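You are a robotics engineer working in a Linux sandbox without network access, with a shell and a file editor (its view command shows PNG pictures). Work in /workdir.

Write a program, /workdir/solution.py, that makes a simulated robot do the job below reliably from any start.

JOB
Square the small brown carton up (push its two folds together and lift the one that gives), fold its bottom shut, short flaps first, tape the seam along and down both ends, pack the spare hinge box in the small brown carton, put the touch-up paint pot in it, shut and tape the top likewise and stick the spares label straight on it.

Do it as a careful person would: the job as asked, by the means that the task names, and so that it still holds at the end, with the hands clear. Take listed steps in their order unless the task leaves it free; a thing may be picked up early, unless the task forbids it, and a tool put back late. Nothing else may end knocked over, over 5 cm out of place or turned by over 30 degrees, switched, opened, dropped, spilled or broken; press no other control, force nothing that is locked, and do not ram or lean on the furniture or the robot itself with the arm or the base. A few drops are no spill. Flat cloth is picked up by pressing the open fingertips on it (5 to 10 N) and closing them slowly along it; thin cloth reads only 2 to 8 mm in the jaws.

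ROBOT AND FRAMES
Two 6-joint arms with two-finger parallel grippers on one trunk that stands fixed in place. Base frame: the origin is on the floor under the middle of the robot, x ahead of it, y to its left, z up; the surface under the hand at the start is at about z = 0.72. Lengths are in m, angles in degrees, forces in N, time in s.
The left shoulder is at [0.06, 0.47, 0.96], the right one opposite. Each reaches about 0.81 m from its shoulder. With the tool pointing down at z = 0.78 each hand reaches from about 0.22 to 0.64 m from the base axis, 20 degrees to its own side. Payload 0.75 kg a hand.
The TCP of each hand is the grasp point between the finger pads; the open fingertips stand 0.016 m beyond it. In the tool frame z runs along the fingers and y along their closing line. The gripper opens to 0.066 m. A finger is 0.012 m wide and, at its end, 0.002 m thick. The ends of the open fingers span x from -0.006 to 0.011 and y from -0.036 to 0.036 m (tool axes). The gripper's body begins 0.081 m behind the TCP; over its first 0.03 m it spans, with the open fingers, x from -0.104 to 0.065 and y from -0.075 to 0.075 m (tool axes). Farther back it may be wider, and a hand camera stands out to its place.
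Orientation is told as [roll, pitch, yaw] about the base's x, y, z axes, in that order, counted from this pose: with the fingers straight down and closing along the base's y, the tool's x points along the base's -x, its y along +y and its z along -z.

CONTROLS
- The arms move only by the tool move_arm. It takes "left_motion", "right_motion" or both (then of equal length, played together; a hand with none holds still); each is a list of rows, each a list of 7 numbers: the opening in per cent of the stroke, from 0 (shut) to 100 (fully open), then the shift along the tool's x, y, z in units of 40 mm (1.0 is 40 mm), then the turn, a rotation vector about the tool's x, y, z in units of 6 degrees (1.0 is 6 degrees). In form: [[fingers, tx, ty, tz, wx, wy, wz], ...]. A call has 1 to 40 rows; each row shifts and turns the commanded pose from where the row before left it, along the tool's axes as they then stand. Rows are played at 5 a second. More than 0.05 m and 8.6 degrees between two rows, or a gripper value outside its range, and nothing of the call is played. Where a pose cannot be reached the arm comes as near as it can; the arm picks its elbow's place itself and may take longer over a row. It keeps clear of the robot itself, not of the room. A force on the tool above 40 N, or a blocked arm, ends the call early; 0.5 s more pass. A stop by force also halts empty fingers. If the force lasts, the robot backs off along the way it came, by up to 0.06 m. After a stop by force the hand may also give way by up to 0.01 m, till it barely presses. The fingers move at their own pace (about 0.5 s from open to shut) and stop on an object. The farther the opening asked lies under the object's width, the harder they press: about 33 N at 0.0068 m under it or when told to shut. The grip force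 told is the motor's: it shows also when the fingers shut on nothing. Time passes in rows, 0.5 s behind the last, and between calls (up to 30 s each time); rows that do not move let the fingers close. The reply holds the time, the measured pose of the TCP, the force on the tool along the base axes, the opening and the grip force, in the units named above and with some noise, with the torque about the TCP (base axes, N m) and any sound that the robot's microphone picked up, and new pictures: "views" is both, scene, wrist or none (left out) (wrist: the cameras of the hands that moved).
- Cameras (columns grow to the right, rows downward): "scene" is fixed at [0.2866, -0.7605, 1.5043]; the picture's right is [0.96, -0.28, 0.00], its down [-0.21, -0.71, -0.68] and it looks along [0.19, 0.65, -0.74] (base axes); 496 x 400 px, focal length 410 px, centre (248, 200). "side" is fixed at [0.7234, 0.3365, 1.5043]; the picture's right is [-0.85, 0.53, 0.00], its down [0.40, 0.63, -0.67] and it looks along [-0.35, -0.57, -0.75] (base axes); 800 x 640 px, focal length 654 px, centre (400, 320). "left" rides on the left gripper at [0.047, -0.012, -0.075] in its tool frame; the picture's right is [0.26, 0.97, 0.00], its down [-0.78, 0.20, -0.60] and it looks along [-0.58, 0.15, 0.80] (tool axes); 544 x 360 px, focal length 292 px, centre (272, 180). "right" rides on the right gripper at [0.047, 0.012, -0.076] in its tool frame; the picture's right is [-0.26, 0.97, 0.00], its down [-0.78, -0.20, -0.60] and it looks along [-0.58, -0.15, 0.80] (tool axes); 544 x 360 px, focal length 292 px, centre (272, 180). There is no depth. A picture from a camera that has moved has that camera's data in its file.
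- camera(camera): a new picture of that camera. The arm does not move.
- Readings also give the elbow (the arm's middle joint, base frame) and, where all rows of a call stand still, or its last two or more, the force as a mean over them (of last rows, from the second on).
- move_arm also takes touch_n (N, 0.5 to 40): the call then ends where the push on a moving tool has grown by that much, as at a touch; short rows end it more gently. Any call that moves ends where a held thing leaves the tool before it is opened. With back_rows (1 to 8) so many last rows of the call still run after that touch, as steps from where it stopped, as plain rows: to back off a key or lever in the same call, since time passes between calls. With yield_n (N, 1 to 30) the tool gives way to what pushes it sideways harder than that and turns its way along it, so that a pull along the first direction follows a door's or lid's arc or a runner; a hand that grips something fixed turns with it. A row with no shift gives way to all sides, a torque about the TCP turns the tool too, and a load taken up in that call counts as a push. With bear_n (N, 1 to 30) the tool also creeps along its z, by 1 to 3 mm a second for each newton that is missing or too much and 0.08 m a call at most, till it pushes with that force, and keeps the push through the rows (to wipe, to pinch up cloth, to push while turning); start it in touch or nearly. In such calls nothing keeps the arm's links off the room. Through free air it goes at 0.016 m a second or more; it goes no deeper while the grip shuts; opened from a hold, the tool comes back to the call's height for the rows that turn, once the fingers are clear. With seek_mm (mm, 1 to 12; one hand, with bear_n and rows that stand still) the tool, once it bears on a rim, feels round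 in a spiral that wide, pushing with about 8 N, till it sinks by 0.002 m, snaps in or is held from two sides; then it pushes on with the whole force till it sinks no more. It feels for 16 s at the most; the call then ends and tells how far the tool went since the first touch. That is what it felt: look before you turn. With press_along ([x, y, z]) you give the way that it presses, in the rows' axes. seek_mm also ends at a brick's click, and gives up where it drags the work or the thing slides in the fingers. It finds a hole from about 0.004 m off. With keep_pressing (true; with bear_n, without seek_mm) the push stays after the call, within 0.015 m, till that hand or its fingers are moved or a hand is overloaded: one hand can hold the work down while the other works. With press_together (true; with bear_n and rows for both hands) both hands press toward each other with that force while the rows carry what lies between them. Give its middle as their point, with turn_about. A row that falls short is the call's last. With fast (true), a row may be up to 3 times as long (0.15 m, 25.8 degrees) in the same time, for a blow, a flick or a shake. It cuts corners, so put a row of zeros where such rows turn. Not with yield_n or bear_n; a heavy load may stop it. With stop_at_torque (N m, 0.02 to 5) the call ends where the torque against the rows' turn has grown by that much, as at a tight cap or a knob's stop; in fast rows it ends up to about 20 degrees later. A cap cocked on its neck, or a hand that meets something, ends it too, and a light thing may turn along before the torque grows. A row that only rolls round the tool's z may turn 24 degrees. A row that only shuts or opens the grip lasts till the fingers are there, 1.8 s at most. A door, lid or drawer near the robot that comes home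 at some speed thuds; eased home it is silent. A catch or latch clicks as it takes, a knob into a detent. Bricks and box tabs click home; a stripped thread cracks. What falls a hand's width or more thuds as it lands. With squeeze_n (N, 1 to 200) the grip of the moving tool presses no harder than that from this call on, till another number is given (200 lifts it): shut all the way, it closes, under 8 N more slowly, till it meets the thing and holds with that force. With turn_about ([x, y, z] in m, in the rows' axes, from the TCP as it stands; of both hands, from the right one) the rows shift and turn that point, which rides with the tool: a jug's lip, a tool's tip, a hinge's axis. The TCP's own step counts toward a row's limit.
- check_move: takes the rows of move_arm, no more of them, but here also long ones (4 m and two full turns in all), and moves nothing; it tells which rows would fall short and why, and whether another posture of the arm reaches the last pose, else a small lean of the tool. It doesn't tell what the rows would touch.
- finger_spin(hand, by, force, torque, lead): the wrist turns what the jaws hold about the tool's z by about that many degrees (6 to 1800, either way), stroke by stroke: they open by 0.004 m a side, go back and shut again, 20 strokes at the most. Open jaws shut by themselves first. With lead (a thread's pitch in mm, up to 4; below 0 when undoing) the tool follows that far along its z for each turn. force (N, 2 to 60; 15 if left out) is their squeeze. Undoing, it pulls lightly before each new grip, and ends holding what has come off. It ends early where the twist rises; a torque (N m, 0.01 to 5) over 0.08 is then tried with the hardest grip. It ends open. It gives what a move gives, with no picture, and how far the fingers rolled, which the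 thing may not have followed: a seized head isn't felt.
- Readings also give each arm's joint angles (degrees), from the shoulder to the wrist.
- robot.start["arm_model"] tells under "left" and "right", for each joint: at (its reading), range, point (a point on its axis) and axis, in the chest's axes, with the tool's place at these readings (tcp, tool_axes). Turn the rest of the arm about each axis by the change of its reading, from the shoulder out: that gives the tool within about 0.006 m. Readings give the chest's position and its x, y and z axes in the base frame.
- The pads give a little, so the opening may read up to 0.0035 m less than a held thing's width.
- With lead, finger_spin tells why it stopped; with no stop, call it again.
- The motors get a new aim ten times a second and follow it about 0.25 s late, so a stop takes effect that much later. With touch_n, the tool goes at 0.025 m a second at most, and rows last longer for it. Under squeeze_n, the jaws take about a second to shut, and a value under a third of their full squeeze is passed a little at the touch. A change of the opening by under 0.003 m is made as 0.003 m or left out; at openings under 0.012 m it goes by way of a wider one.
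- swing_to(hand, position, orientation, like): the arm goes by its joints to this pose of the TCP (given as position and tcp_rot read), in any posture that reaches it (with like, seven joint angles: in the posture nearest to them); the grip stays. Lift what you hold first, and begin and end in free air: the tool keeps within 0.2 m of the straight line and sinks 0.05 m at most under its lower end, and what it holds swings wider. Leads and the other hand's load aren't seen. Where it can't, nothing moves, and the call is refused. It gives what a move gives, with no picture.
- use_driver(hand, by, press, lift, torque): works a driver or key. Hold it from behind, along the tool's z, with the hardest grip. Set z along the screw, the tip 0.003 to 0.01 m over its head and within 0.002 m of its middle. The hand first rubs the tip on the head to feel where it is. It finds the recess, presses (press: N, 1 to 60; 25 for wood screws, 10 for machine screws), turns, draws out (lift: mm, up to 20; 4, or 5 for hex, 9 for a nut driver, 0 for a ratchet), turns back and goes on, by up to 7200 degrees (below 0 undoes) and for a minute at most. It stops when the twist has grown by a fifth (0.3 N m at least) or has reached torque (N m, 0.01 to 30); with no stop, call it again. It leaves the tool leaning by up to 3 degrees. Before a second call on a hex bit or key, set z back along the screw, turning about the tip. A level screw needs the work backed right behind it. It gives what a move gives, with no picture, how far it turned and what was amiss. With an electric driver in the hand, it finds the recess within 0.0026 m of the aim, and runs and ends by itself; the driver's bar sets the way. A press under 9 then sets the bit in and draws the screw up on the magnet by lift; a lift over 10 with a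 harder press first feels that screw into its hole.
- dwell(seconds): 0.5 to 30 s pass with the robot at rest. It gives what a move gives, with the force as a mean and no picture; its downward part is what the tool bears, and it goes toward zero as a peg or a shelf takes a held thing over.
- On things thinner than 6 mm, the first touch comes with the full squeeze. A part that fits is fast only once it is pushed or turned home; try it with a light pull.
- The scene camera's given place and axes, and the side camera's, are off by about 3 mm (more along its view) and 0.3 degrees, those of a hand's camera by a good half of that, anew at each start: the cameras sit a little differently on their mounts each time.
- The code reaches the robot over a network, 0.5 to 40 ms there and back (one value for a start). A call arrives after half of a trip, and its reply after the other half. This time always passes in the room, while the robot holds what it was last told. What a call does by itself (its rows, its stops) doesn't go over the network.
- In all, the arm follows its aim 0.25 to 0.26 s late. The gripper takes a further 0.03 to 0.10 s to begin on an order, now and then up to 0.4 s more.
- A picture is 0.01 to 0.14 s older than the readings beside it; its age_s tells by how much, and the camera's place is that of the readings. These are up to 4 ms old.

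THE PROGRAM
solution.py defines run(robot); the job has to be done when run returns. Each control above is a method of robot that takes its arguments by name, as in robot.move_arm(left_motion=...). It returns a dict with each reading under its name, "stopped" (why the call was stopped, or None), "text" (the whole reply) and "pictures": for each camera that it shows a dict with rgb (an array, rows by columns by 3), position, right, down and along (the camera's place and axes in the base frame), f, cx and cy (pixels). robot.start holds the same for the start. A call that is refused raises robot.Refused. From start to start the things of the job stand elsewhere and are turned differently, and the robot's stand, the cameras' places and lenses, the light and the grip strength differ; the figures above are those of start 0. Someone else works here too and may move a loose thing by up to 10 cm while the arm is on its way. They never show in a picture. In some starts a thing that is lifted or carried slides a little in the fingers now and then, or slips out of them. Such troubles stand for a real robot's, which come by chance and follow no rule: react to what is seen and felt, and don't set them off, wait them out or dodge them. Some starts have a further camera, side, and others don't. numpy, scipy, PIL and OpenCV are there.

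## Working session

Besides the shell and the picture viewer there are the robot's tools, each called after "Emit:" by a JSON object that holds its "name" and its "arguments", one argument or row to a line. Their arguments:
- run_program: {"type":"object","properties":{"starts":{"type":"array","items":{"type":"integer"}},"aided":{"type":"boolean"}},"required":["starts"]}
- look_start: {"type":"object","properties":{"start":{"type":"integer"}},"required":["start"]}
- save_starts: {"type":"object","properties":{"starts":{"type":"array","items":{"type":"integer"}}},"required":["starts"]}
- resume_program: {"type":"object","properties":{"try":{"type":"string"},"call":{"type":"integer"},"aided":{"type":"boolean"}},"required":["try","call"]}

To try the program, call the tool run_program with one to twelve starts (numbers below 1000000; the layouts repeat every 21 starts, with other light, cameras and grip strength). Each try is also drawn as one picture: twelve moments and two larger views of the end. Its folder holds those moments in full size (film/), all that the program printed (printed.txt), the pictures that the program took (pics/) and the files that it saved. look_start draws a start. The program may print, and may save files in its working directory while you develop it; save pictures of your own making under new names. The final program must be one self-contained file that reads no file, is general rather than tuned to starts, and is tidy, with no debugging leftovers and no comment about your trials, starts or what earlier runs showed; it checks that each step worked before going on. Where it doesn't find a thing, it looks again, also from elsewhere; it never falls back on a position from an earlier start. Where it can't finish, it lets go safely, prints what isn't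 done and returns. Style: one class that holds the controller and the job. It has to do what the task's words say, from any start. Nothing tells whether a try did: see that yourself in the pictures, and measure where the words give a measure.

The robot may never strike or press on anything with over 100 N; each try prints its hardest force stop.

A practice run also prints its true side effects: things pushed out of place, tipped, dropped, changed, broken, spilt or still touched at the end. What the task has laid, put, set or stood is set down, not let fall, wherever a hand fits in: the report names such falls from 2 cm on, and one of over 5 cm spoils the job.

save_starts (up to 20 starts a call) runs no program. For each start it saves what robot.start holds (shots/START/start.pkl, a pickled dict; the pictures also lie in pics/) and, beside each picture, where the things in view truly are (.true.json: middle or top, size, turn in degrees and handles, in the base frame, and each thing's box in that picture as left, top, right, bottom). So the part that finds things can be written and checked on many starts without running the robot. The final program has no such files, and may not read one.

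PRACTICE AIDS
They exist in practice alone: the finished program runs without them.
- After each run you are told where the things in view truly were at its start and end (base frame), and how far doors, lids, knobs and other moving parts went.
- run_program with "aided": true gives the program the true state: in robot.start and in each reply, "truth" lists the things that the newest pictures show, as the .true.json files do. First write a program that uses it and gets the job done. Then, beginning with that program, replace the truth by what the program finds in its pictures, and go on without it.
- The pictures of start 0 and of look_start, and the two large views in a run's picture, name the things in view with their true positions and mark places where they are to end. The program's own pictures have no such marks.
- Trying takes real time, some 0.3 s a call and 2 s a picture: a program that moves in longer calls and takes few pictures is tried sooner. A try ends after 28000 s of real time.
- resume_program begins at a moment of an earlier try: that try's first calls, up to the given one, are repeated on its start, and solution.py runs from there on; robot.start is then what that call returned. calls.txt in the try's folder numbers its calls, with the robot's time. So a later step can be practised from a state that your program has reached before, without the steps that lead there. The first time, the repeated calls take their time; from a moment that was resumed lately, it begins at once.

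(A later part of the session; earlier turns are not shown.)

Emit:
{"name": "run_program", "arguments": {
  "starts": [0,10,3,5],
  "aided": true
}}

```text
start 0: the program ran to its end; ended at 452 s after 260 calls; force stops 5, the hardest at 44 N; side effects: spares carton back bottom is still touched; spares carton front bottom is still touched; spares gun is still touched; picture: runs/070_start0/film.png
truly, at the start (base frame, m): small brown carton middle [0.407, -0.115, 0.722], turned -96.0 degrees; spare hinge box middle [0.418, -0.448, 0.741], turned 14.0 degrees; small brown carton inside top [0.363, -0.11, 0.808], turned -96.0 degrees; touch-up paint pot middle [0.558, -0.436, 0.748], turned -112.0 degrees; spares label middle [0.467, 0.099, 0.795], turned -81.0 degrees; small brown carton left bottom flap middle [0.322, -0.07, 0.729], turned to 0.0 degrees (shut 90.0, open 0.0); small brown carton front bottom flap middle [0.314, -0.105, 0.722], turned to 0.0 degrees (shut 90.0, open 0.0); small brown carton left wall middle [0.411, -0.08, 0.729], turned to 2.0 degrees (shut 90.0, open 0.0); small brown carton back wall middle [0.389, -0.284, 0.732], turned to 178.0 degrees (shut 90.0, open 0.0); small brown carton right wall middle [0.385, -0.319, 0.725], turned to 2.0 degrees (shut 90.0, open 0.0); small brown carton back bottom flap middle [0.296, -0.274, 0.732], turned to 0.0 degrees (shut 90.0, open 0.0); small brown carton right bottom flap middle [0.296, -0.309, 0.725], turned to -0.0 degrees (shut 90.0, open 0.0); label feeder middle [0.493, 0.104, 0.757], turned -81.0 degrees; small brown carton back top flap middle [0.482, -0.294, 0.732], turned to 0.0 degrees (shut 90.0, open 0.0); small brown carton left top flap middle [0.5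, -0.089, 0.729], turned to 0.0 degrees (shut 90.0, open 0.0); small brown carton front top flap middle [0.501, -0.125, 0.722], turned to 0.0 degrees (shut 90.0, open 0.0)
truly, at the end (base frame, m): small brown carton middle [0.345, -0.165, 0.856], turned -18.0 degrees; spare hinge box middle [0.418, -0.448, 0.741], turned 14.0 degrees; small brown carton inside top [0.372, -0.083, 0.901], turned -18.0 degrees; touch-up paint pot middle [0.558, -0.436, 0.748], turned -112.0 degrees; spares label middle [0.47, 0.107, 0.795], turned -83.0 degrees; small brown carton left bottom flap middle [0.296, -0.058, 0.892], turned to 105.4 degrees (shut 90.0, open 0.0); red tape gun middle [0.588, -0.152, 0.948], turned 171.0 degrees; small brown carton back bottom flap middle [0.387, -0.041, 0.907], turned to 90.4 degrees (shut 90.0, open 0.0); small brown carton left wall middle [0.257, -0.045, 0.856], turned to 89.4 degrees (shut 90.0, open 0.0); small brown carton front bottom flap middle [0.358, -0.124, 0.907], turned to 90.5 degrees (shut 90.0, open 0.0); small brown carton back wall middle [0.4, 0.0, 0.856], turned to 90.6 degrees (shut 90.0, open 0.0); small brown carton right bottom flap middle [0.448, -0.107, 0.894], turned to 101.8 degrees (shut 90.0, open 0.0); small brown carton left top flap middle [0.258, -0.045, 0.767], turned to 1.1 degrees (shut 90.0, open 0.0); small brown carton right wall middle [0.488, -0.121, 0.856], turned to 89.4 degrees (shut 90.0, open 0.0); small brown carton back top flap middle [0.4, -0.001, 0.763], turned to 0.4 degrees (shut 90.0, open 0.0); small brown carton front top flap middle [0.345, -0.165, 0.763], turned to 0.0 degrees (shut 90.0, open 0.0)
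truly, parts that move: small brown carton left bottom flap turns from 90 (shut) to 0 (open) degrees: 0 at the start, 0 to 172 on the way, 105.4 at the end; small brown carton front bottom flap turns from 90 (shut) to 0 (open) degrees: 0 at the start, -4.6 to 91.1 on the way, 90.5 at the end; small brown carton left wall turns from 90 (shut) to 0 (open) degrees: 2 at the start, 2 to 135 on the way, 89.4 at the end; small brown carton back wall turns from 90 (shut) to 0 (open) degrees: 178 at the start, 45 to 178 on the way, 90.6 at the end; small brown carton right wall turns from 90 (shut) to 0 (open) degrees: 2 at the start, 2 to 135 on the way, 89.4 at the end; small brown carton back bottom flap turns from 90 (shut) to 0 (open) degrees: 0 at the start, -6.1 to 90.9 on the way, 90.4 at the end; small brown carton right bottom flap turns from 90 (shut) to 0 (open) degrees: -0 at the start, -0.5 to 172 on the way, 101.8 at the end; small brown carton back top flap turns from 90 (shut) to 0 (open) degrees: 0 at the start, 0 to 4.4 on the way, 0.4 at the end
cal 4047 [-0.3 -0.4 -0.2  1.  -0.3 -0.2] [-0.8 -0.1 -0.3  2.3 -0.2  1.5]
#38 square_up:1012 [336 -84 1] off [1 6 1] 2 
#64 square_up:1012 [328 -86 0] off [-8 -10 -1] 2 
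#71 STOP plant:935 stopped in row 4 (right hand): the force on the tool passed its limit at 44 N (the reading
#92 square_up:1012 [325 -86 1] off [-3 -9 1] 2 
#100 STOP crack:949 stopped in row 4 (right hand): the force on the tool passed its limit at 44 N (the reading
#109 STOP crack:964 stopped in row 10 (right hand): the force on the tool passed its limit at 40 N (the readin
#120 square_up:1012 [327 -75 0] off [2 3 -1] 17 
  moved feeder [3 8 -2]
#142 square_up:1012 [315 -184 -3] off [-12 -12 -3] 91 
#153 stand_up:1101 [318 -99 0] off [-17 1 0] 89 
#175 experiment:1590 [343 -93 -89] off [-7 -3 1] 88 [1 0 0 0]
#190 shut_flaps:1218 [352 -104 -26] off [0 1 0] 88 [1 1 1 0]
#210 shut_flaps:1223 [347 -105 -21] off [-5 -1 5] 88 [-1 114 -1 114]
#227 shut_flaps:1233 [374 -80 -19] off [27 24 2] 88 [91 106 1 102]
#240 shut_flaps:1237 [374 -80 -18] off [-1 1 1] 89 [91 106 91 103]
#254 gun in hand [-50 -17 2] GAM 46
#257 gun in hand [-56 -16 -1] GAM 46
#259 STOP tape_seam:1307 stopped in row 2 (right hand): the force on the tool passed its limit at 40 N (the reading
#260 STOP tape_seam:1308 stopped in row 4 (right hand): the force on the tool passed its limit at 40 N (the reading
ERROR ['experiment:1591', 'shut_and_tape:1339', 'tape_seam:1309', 'roll_to:1293', 'move:647', 'by_lines:584', 'solve:535'] RuntimeError('the right hand cannot reach [ 0.583 -0.142  1.083] None')

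start 10: the program ran to its end; ended at 343 s after 216 calls; force stops 0; side effects: none; picture: runs/070_start10/film.png
truly, at the start (base frame, m): small brown carton middle [0.42, -0.015, 0.722], turned -85.0 degrees; spare hinge box middle [0.453, -0.429, 0.741], turned -104.0 degrees; small brown carton inside top [0.375, -0.019, 0.808], turned -85.0 degrees; touch-up paint pot middle [0.56, -0.414, 0.748], turned -125.0 degrees; spares label middle [0.587, 0.168, 0.795], turned -119.0 degrees; small brown carton back wall middle [0.436, -0.184, 0.732], turned to 178.0 degrees (shut 90.0, open 0.0); small brown carton back top flap middle [0.529, -0.175, 0.732], turned to 0.0 degrees (shut 90.0, open 0.0); small brown carton back bottom flap middle [0.342, -0.192, 0.732], turned to 0.0 degrees (shut 90.0, open 0.0); small brown carton left bottom flap middle [0.327, 0.012, 0.729], turned to 0.0 degrees (shut 90.0, open 0.0); small brown carton front bottom flap middle [0.326, -0.023, 0.722], turned to 0.0 degrees (shut 90.0, open 0.0); small brown carton left wall middle [0.416, 0.02, 0.729], turned to 2.0 degrees (shut 90.0, open 0.0); red tape gun middle [0.434, -0.557, 0.749], turned -1.0 degrees; small brown carton left top flap middle [0.506, 0.029, 0.729], turned to 0.0 degrees (shut 90.0, open 0.0); carton leaflet middle [0.799, -0.185, 0.853], turned -92.0 degrees; small brown carton front top flap middle [0.513, -0.006, 0.722], turned to 0.0 degrees (shut 90.0, open 0.0)
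truly, at the end (base frame, m): small brown carton middle [0.331, -0.063, 0.722], turned -86.0 degrees; spare hinge box middle [0.453, -0.429, 0.741], turned -104.0 degrees; small brown carton inside top [0.287, -0.066, 0.808], turned -86.0 degrees; touch-up paint pot middle [0.56, -0.414, 0.748], turned -125.0 degrees; spares label middle [0.587, 0.168, 0.795], turned -119.0 degrees; small brown carton back bottom flap middle [0.251, -0.239, 0.731], turned to 0.2 degrees (shut 90.0, open 0.0); small brown carton back wall middle [0.344, -0.232, 0.732], turned to 178.0 degrees (shut 90.0, open 0.0); small brown carton left bottom flap middle [0.239, -0.034, 0.729], turned to 0.1 degrees (shut 90.0, open 0.0); small brown carton left wall middle [0.329, -0.028, 0.729], turned to 2.0 degrees (shut 90.0, open 0.0); small brown carton front bottom flap middle [0.238, -0.07, 0.722], turned to 0.2 degrees (shut 90.0, open 0.0); small brown carton back top flap middle [0.438, -0.225, 0.731], turned to 0.2 degrees (shut 90.0, open 0.0); small brown carton left top flap middle [0.418, -0.021, 0.729], turned to 0.0 degrees (shut 90.0, open 0.0); small brown carton front top flap middle [0.425, -0.055, 0.722], turned to 0.0 degrees (shut 90.0, open 0.0); red tape gun middle [0.434, -0.557, 0.749], turned -1.0 degrees; label feeder middle [0.61, 0.155, 0.757], turned -119.0 degrees
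truly, parts that move: small brown carton back wall turns from 90 (shut) to 0 (open) degrees: 178 at the start, 178 to 178 on the way, 178 at the end; small brown carton back top flap turns from 90 (shut) to 0 (open) degrees: 0 at the start, 0 to 0.2 on the way, 0.2 at the end; small brown carton back bottom flap turns from 90 (shut) to 0 (open) degrees: 0 at the start, 0 to 0.2 on the way, 0.2 at the end; small brown carton left bottom flap turns from 90 (shut) to 0 (open) degrees: 0 at the start, 0 to 0.2 on the way, 0.1 at the end; small brown carton front bottom flap turns from 90 (shut) to 0 (open) degrees: 0 at the start, 0 to 0.2 on the way, 0.2 at the end; small brown carton left wall turns from 90 (shut) to 0 (open) degrees: 2 at the start, 2 to 2 on the way, 2 at the end; small brown carton left top flap turns from 90 (shut) to 0 (open) degrees: 0 at the start, 0 to 0 on the way, 0 at the end; small brown carton front top flap turns from 90 (shut) to 0 (open) degrees: 0 at the start, 0 to 0 on the way, 0 at the end
cal 2976 [ 0.1  0.1 -0.3 -0.4  0.5 -2.8] [ 1.4  0.  -0.  -4.1  0.6 -4.4]
#38 square_up:1012 [335 -55 2] off [0 5 2] 2 
#64 square_up:1012 [333 -55 3] off [-2 -8 1] 2 
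#90 square_up:1012 [329 -55 5] off [-4 -8 2] 2 
#101 square_up:1012 [337 -62 2] off [2 -2 2] 2 
#127 square_up:1012 [337 -62 3] off [0 -8 1] 2 
#153 square_up:1012 [336 -65 5] off [-1 -11 2] 2 
#164 square_up:1012 [333 -58 2] off [-2 2 2] 2 
#190 square_up:1012 [333 -59 3] off [0 -9 1] 2 
#216 square_up:1012 [331 -63 4] off [-2 -12 1] 2 
ERROR ['experiment:1590', 'square_up:1013'] RuntimeError('the carton does not stay square')

start 3: the program ran to its end; ended at 335 s after 212 calls; force stops 1, the hardest at 40 N; side effects: none; picture: runs/070_start3/film.png
truly, at the start (base frame, m): spare hinge box middle [0.443, -0.416, 0.741], turned -30.0 degrees; small brown carton inside top [0.423, -0.069, 0.808], turned -88.0 degrees; touch-up paint pot middle [0.592, -0.429, 0.748], turned -98.0 degrees; spares label middle [0.524, 0.15, 0.795], turned -95.0 degrees; small brown carton right wall middle [0.474, -0.273, 0.725], turned to 2.0 degrees (shut 90.0, open 0.0); small brown carton back wall middle [0.473, -0.237, 0.732], turned to 178.0 degrees (shut 90.0, open 0.0); small brown carton right bottom flap middle [0.384, -0.275, 0.725], turned to -0.0 degrees (shut 90.0, open 0.0); small brown carton back bottom flap middle [0.379, -0.24, 0.732], turned to 0.0 degrees (shut 90.0, open 0.0); small brown carton left bottom flap middle [0.377, -0.035, 0.729], turned to 0.0 degrees (shut 90.0, open 0.0); small brown carton right top flap middle [0.564, -0.27, 0.725], turned to -0.0 degrees (shut 90.0, open 0.0); red tape gun middle [0.434, -0.54, 0.749], turned 1.0 degrees; small brown carton back top flap middle [0.567, -0.234, 0.732], turned to 0.0 degrees (shut 90.0, open 0.0); small brown carton front bottom flap middle [0.374, -0.071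, 0.722], turned to 0.0 degrees (shut 90.0, open 0.0); small brown carton left wall middle [0.467, -0.032, 0.729], turned to 2.0 degrees (shut 90.0, open 0.0); label feeder middle [0.55, 0.148, 0.757], turned -95.0 degrees; small brown carton left top flap middle [0.557, -0.03, 0.729], turned to 0.0 degrees (shut 90.0, open 0.0)
truly, at the end (base frame, m): small brown carton middle [0.333, -0.049, 0.722], turned -87.0 degrees; spare hinge box middle [0.443, -0.416, 0.741], turned -30.0 degrees; small brown carton inside top [0.288, -0.051, 0.808], turned -87.0 degrees; touch-up paint pot middle [0.592, -0.429, 0.748], turned -98.0 degrees; spares label middle [0.524, 0.15, 0.795], turned -95.0 degrees; small brown carton right bottom flap middle [0.254, -0.258, 0.725], turned to 0.1 degrees (shut 90.0, open 0.0); small brown carton back bottom flap middle [0.248, -0.224, 0.732], turned to 0.0 degrees (shut 90.0, open 0.0); small brown carton right wall middle [0.344, -0.254, 0.725], turned to 2.0 degrees (shut 90.0, open 0.0); small brown carton back wall middle [0.342, -0.218, 0.732], turned to 178.0 degrees (shut 90.0, open 0.0); small brown carton left bottom flap middle [0.241, -0.019, 0.728], turned to 0.3 degrees (shut 90.0, open 0.0); small brown carton left wall middle [0.331, -0.014, 0.729], turned to 2.0 degrees (shut 90.0, open 0.0); small brown carton front bottom flap middle [0.239, -0.054, 0.722], turned to 0.0 degrees (shut 90.0, open 0.0); small brown carton right top flap middle [0.434, -0.249, 0.725], turned to -0.0 degrees (shut 90.0, open 0.0); small brown carton back top flap middle [0.436, -0.213, 0.732], turned to 0.0 degrees (shut 90.0, open 0.0); small brown carton left top flap middle [0.421, -0.009, 0.729], turned to 0.0 degrees (shut 90.0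, open 0.0); small brown carton front top flap middle [0.427, -0.044, 0.722], turned to 0.0 degrees (shut 90.0, open 0.0)
truly, parts that move: small brown carton right wall turns from 90 (shut) to 0 (open) degrees: 2 at the start, 2 to 2 on the way, 2 at the end; small brown carton back wall turns from 90 (shut) to 0 (open) degrees: 178 at the start, 178 to 178 on the way, 178 at the end; small brown carton right bottom flap turns from 90 (shut) to 0 (open) degrees: -0 at the start, -0 to 0.1 on the way, 0.1 at the end; small brown carton back bottom flap turns from 90 (shut) to 0 (open) degrees: 0 at the start, 0 to 0 on the way, 0 at the end; small brown carton left bottom flap turns from 90 (shut) to 0 (open) degrees: 0 at the start, 0 to 0.3 on the way, 0.3 at the end; small brown carton right top flap turns from 90 (shut) to 0 (open) degrees: -0 at the start, -0 to -0 on the way, -0 at the end; small brown carton back top flap turns from 90 (shut) to 0 (open) degrees: 0 at the start, 0 to 0 on the way, 0 at the end; small brown carton front bottom flap turns from 90 (shut) to 0 (open) degrees: 0 at the start, 0 to 0.1 on the way, 0 at the end
cal 2859 [-0.3  0.   0.   1.3 -2.2  2.2] [-1.3 -0.1 -0.1  3.4  0.   2. ]
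#38 square_up:1012 [333 -48 0] off [-2 2 0] 2 
#64 square_up:1012 [331 -48 1] off [-2 -8 1] 2 
#90 square_up:1012 [329 -48 3] off [-2 -8 2] 2 
#116 square_up:1012 [326 -49 5] off [-3 -9 2] 2 
#127 square_up:1012 [336 -53 1] off [1 -3 1] 2 
#139 STOP crack:955 stopped in row 11 (left hand): the force on the tool passed its limit at 40 N (the reading
#153 square_up:1012 [336 -55 2] off [0 -10 1] 2 
#178 square_up:1012 [330 -55 6] off [-6 -8 4] 2 
#189 square_up:1012 [337 -49 1] off [2 1 1] 2 
#212 square_up:1012 [333 -49 3] off [-4 -8 2] 2 
ERROR ['experiment:1590', 'square_up:1013'] RuntimeError('the carton does not stay square')

start 5: the program ran to its end; ended at 310 s after 201 calls; force stops 1, the hardest at 40 N; side effects: none; picture: runs/070_start5/film.png
truly, at the start (base frame, m): small brown carton middle [0.46, -0.055, 0.722], turned -90.0 degrees; spare hinge box middle [0.439, -0.411, 0.741], turned 108.0 degrees; small brown carton inside top [0.415, -0.055, 0.808], turned -90.0 degrees; touch-up paint pot middle [0.59, -0.41, 0.748], turned -90.0 degrees; spares label middle [0.544, 0.16, 0.795], turned -90.0 degrees; small brown carton left bottom flap middle [0.37, -0.02, 0.729], turned to 0.0 degrees (shut 90.0, open 0.0); small brown carton front bottom flap middle [0.366, -0.055, 0.722], turned to 0.0 degrees (shut 90.0, open 0.0); small brown carton left wall middle [0.46, -0.02, 0.729], turned to 2.0 degrees (shut 90.0, open 0.0); small brown carton back bottom flap middle [0.366, -0.225, 0.732], turned to 0.0 degrees (shut 90.0, open 0.0); small brown carton right bottom flap middle [0.37, -0.26, 0.725], turned to -0.0 degrees (shut 90.0, open 0.0); small brown carton back wall middle [0.46, -0.225, 0.732], turned to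 178.0 degrees (shut 90.0, open 0.0); label feeder middle [0.57, 0.16, 0.757], turned -90.0 degrees; small brown carton left top flap middle [0.55, -0.02, 0.729], turned to 0.0 degrees (shut 90.0, open 0.0); small brown carton front top flap middle [0.554, -0.055, 0.722], turned to 0.0 degrees (shut 90.0, open 0.0); small brown carton back top flap middle [0.554, -0.225, 0.732], turned to 0.0 degrees (shut 90.0, open 0.0); red tape gun middle [0.471, -0.537, 0.749], turned 0.0 degrees
truly, at the end (base frame, m): small brown carton middle [0.337, -0.032, 0.722], turned -89.0 degrees; spare hinge box middle [0.439, -0.411, 0.741], turned 108.0 degrees; small brown carton inside top [0.292, -0.033, 0.808], turned -89.0 degrees; touch-up paint pot middle [0.59, -0.41, 0.748], turned -90.0 degrees; spares label middle [0.544, 0.16, 0.795], turned -90.0 degrees; small brown carton back bottom flap middle [0.246, -0.204, 0.732], turned to 0.0 degrees (shut 90.0, open 0.0); small brown carton left bottom flap middle [0.246, 0.001, 0.728], turned to 0.2 degrees (shut 90.0, open 0.0); small brown carton back wall middle [0.34, -0.202, 0.732], turned to 178.0 degrees (shut 90.0, open 0.0); small brown carton left wall middle [0.336, 0.003, 0.729], turned to 2.0 degrees (shut 90.0, open 0.0); small brown carton front bottom flap middle [0.243, -0.034, 0.722], turned to 0.1 degrees (shut 90.0, open 0.0); small brown carton right top flap middle [0.431, -0.235, 0.725], turned to -0.0 degrees (shut 90.0, open 0.0); small brown carton left top flap middle [0.426, 0.005, 0.729], turned to 0.0 degrees (shut 90.0, open 0.0); small brown carton back top flap middle [0.434, -0.2, 0.732], turned to 0.0 degrees (shut 90.0, open 0.0); small brown carton front top flap middle [0.43, -0.03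, 0.722], turned to 0.0 degrees (shut 90.0, open 0.0); label feeder middle [0.57, 0.16, 0.757], turned -90.0 degrees; red tape gun middle [0.471, -0.537, 0.749], turned 0.0 degrees
truly, parts that move: small brown carton left bottom flap turns from 90 (shut) to 0 (open) degrees: 0 at the start, 0 to 0.3 on the way, 0.2 at the end; small brown carton front bottom flap turns from 90 (shut) to 0 (open) degrees: 0 at the start, 0 to 0.1 on the way, 0.1 at the end; small brown carton left wall turns from 90 (shut) to 0 (open) degrees: 2 at the start, 2 to 2 on the way, 2 at the end; small brown carton back bottom flap turns from 90 (shut) to 0 (open) degrees: 0 at the start, 0 to 0 on the way, 0 at the end; small brown carton right bottom flap turns from 90 (shut) to 0 (open) degrees: -0 at the start, -0 to -0 on the way, 0 at the end; small brown carton back wall turns from 90 (shut) to 0 (open) degrees: 178 at the start, 178 to 178 on the way, 178 at the end; small brown carton left top flap turns from 90 (shut) to 0 (open) degrees: 0 at the start, 0 to 0 on the way, 0 at the end; small brown carton front top flap turns from 90 (shut) to 0 (open) degrees: 0 at the start, 0 to 0 on the way, 0 at the end
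cal 3416 [-0.9  0.1  0.2  2.3 -0.7 -0.1] [-1.2 -0.  -0.1  4.2 -1.9  2.6]
#38 square_up:1012 [335 -26 1] off [0 4 1] 2 
#64 square_up:1012 [333 -26 2] off [-2 -8 1] 2 
#78 STOP crack:955 stopped in row 8 (left hand): the force on the tool passed its limit at 40 N (the readings
#92 square_up:1012 [331 -25 4] off [-2 -7 2] 2 
#103 square_up:1012 [337 -33 2] off [2 -3 2] 2 
#129 square_up:1012 [334 -32 4] off [-3 -7 2] 2 
#140 square_up:1012 [337 -31 1] off [2 -1 1] 2 
#164 square_up:1012 [334 -31 3] off [-3 -8 2] 2 
#190 square_up:1012 [331 -33 5] off [-3 -10 2] 2 
#201 square_up:1012 [337 -32 1] off [2 -2 1] 2 
ERROR ['experiment:1590', 'square_up:1013'] RuntimeError('the carton does not stay square')
```

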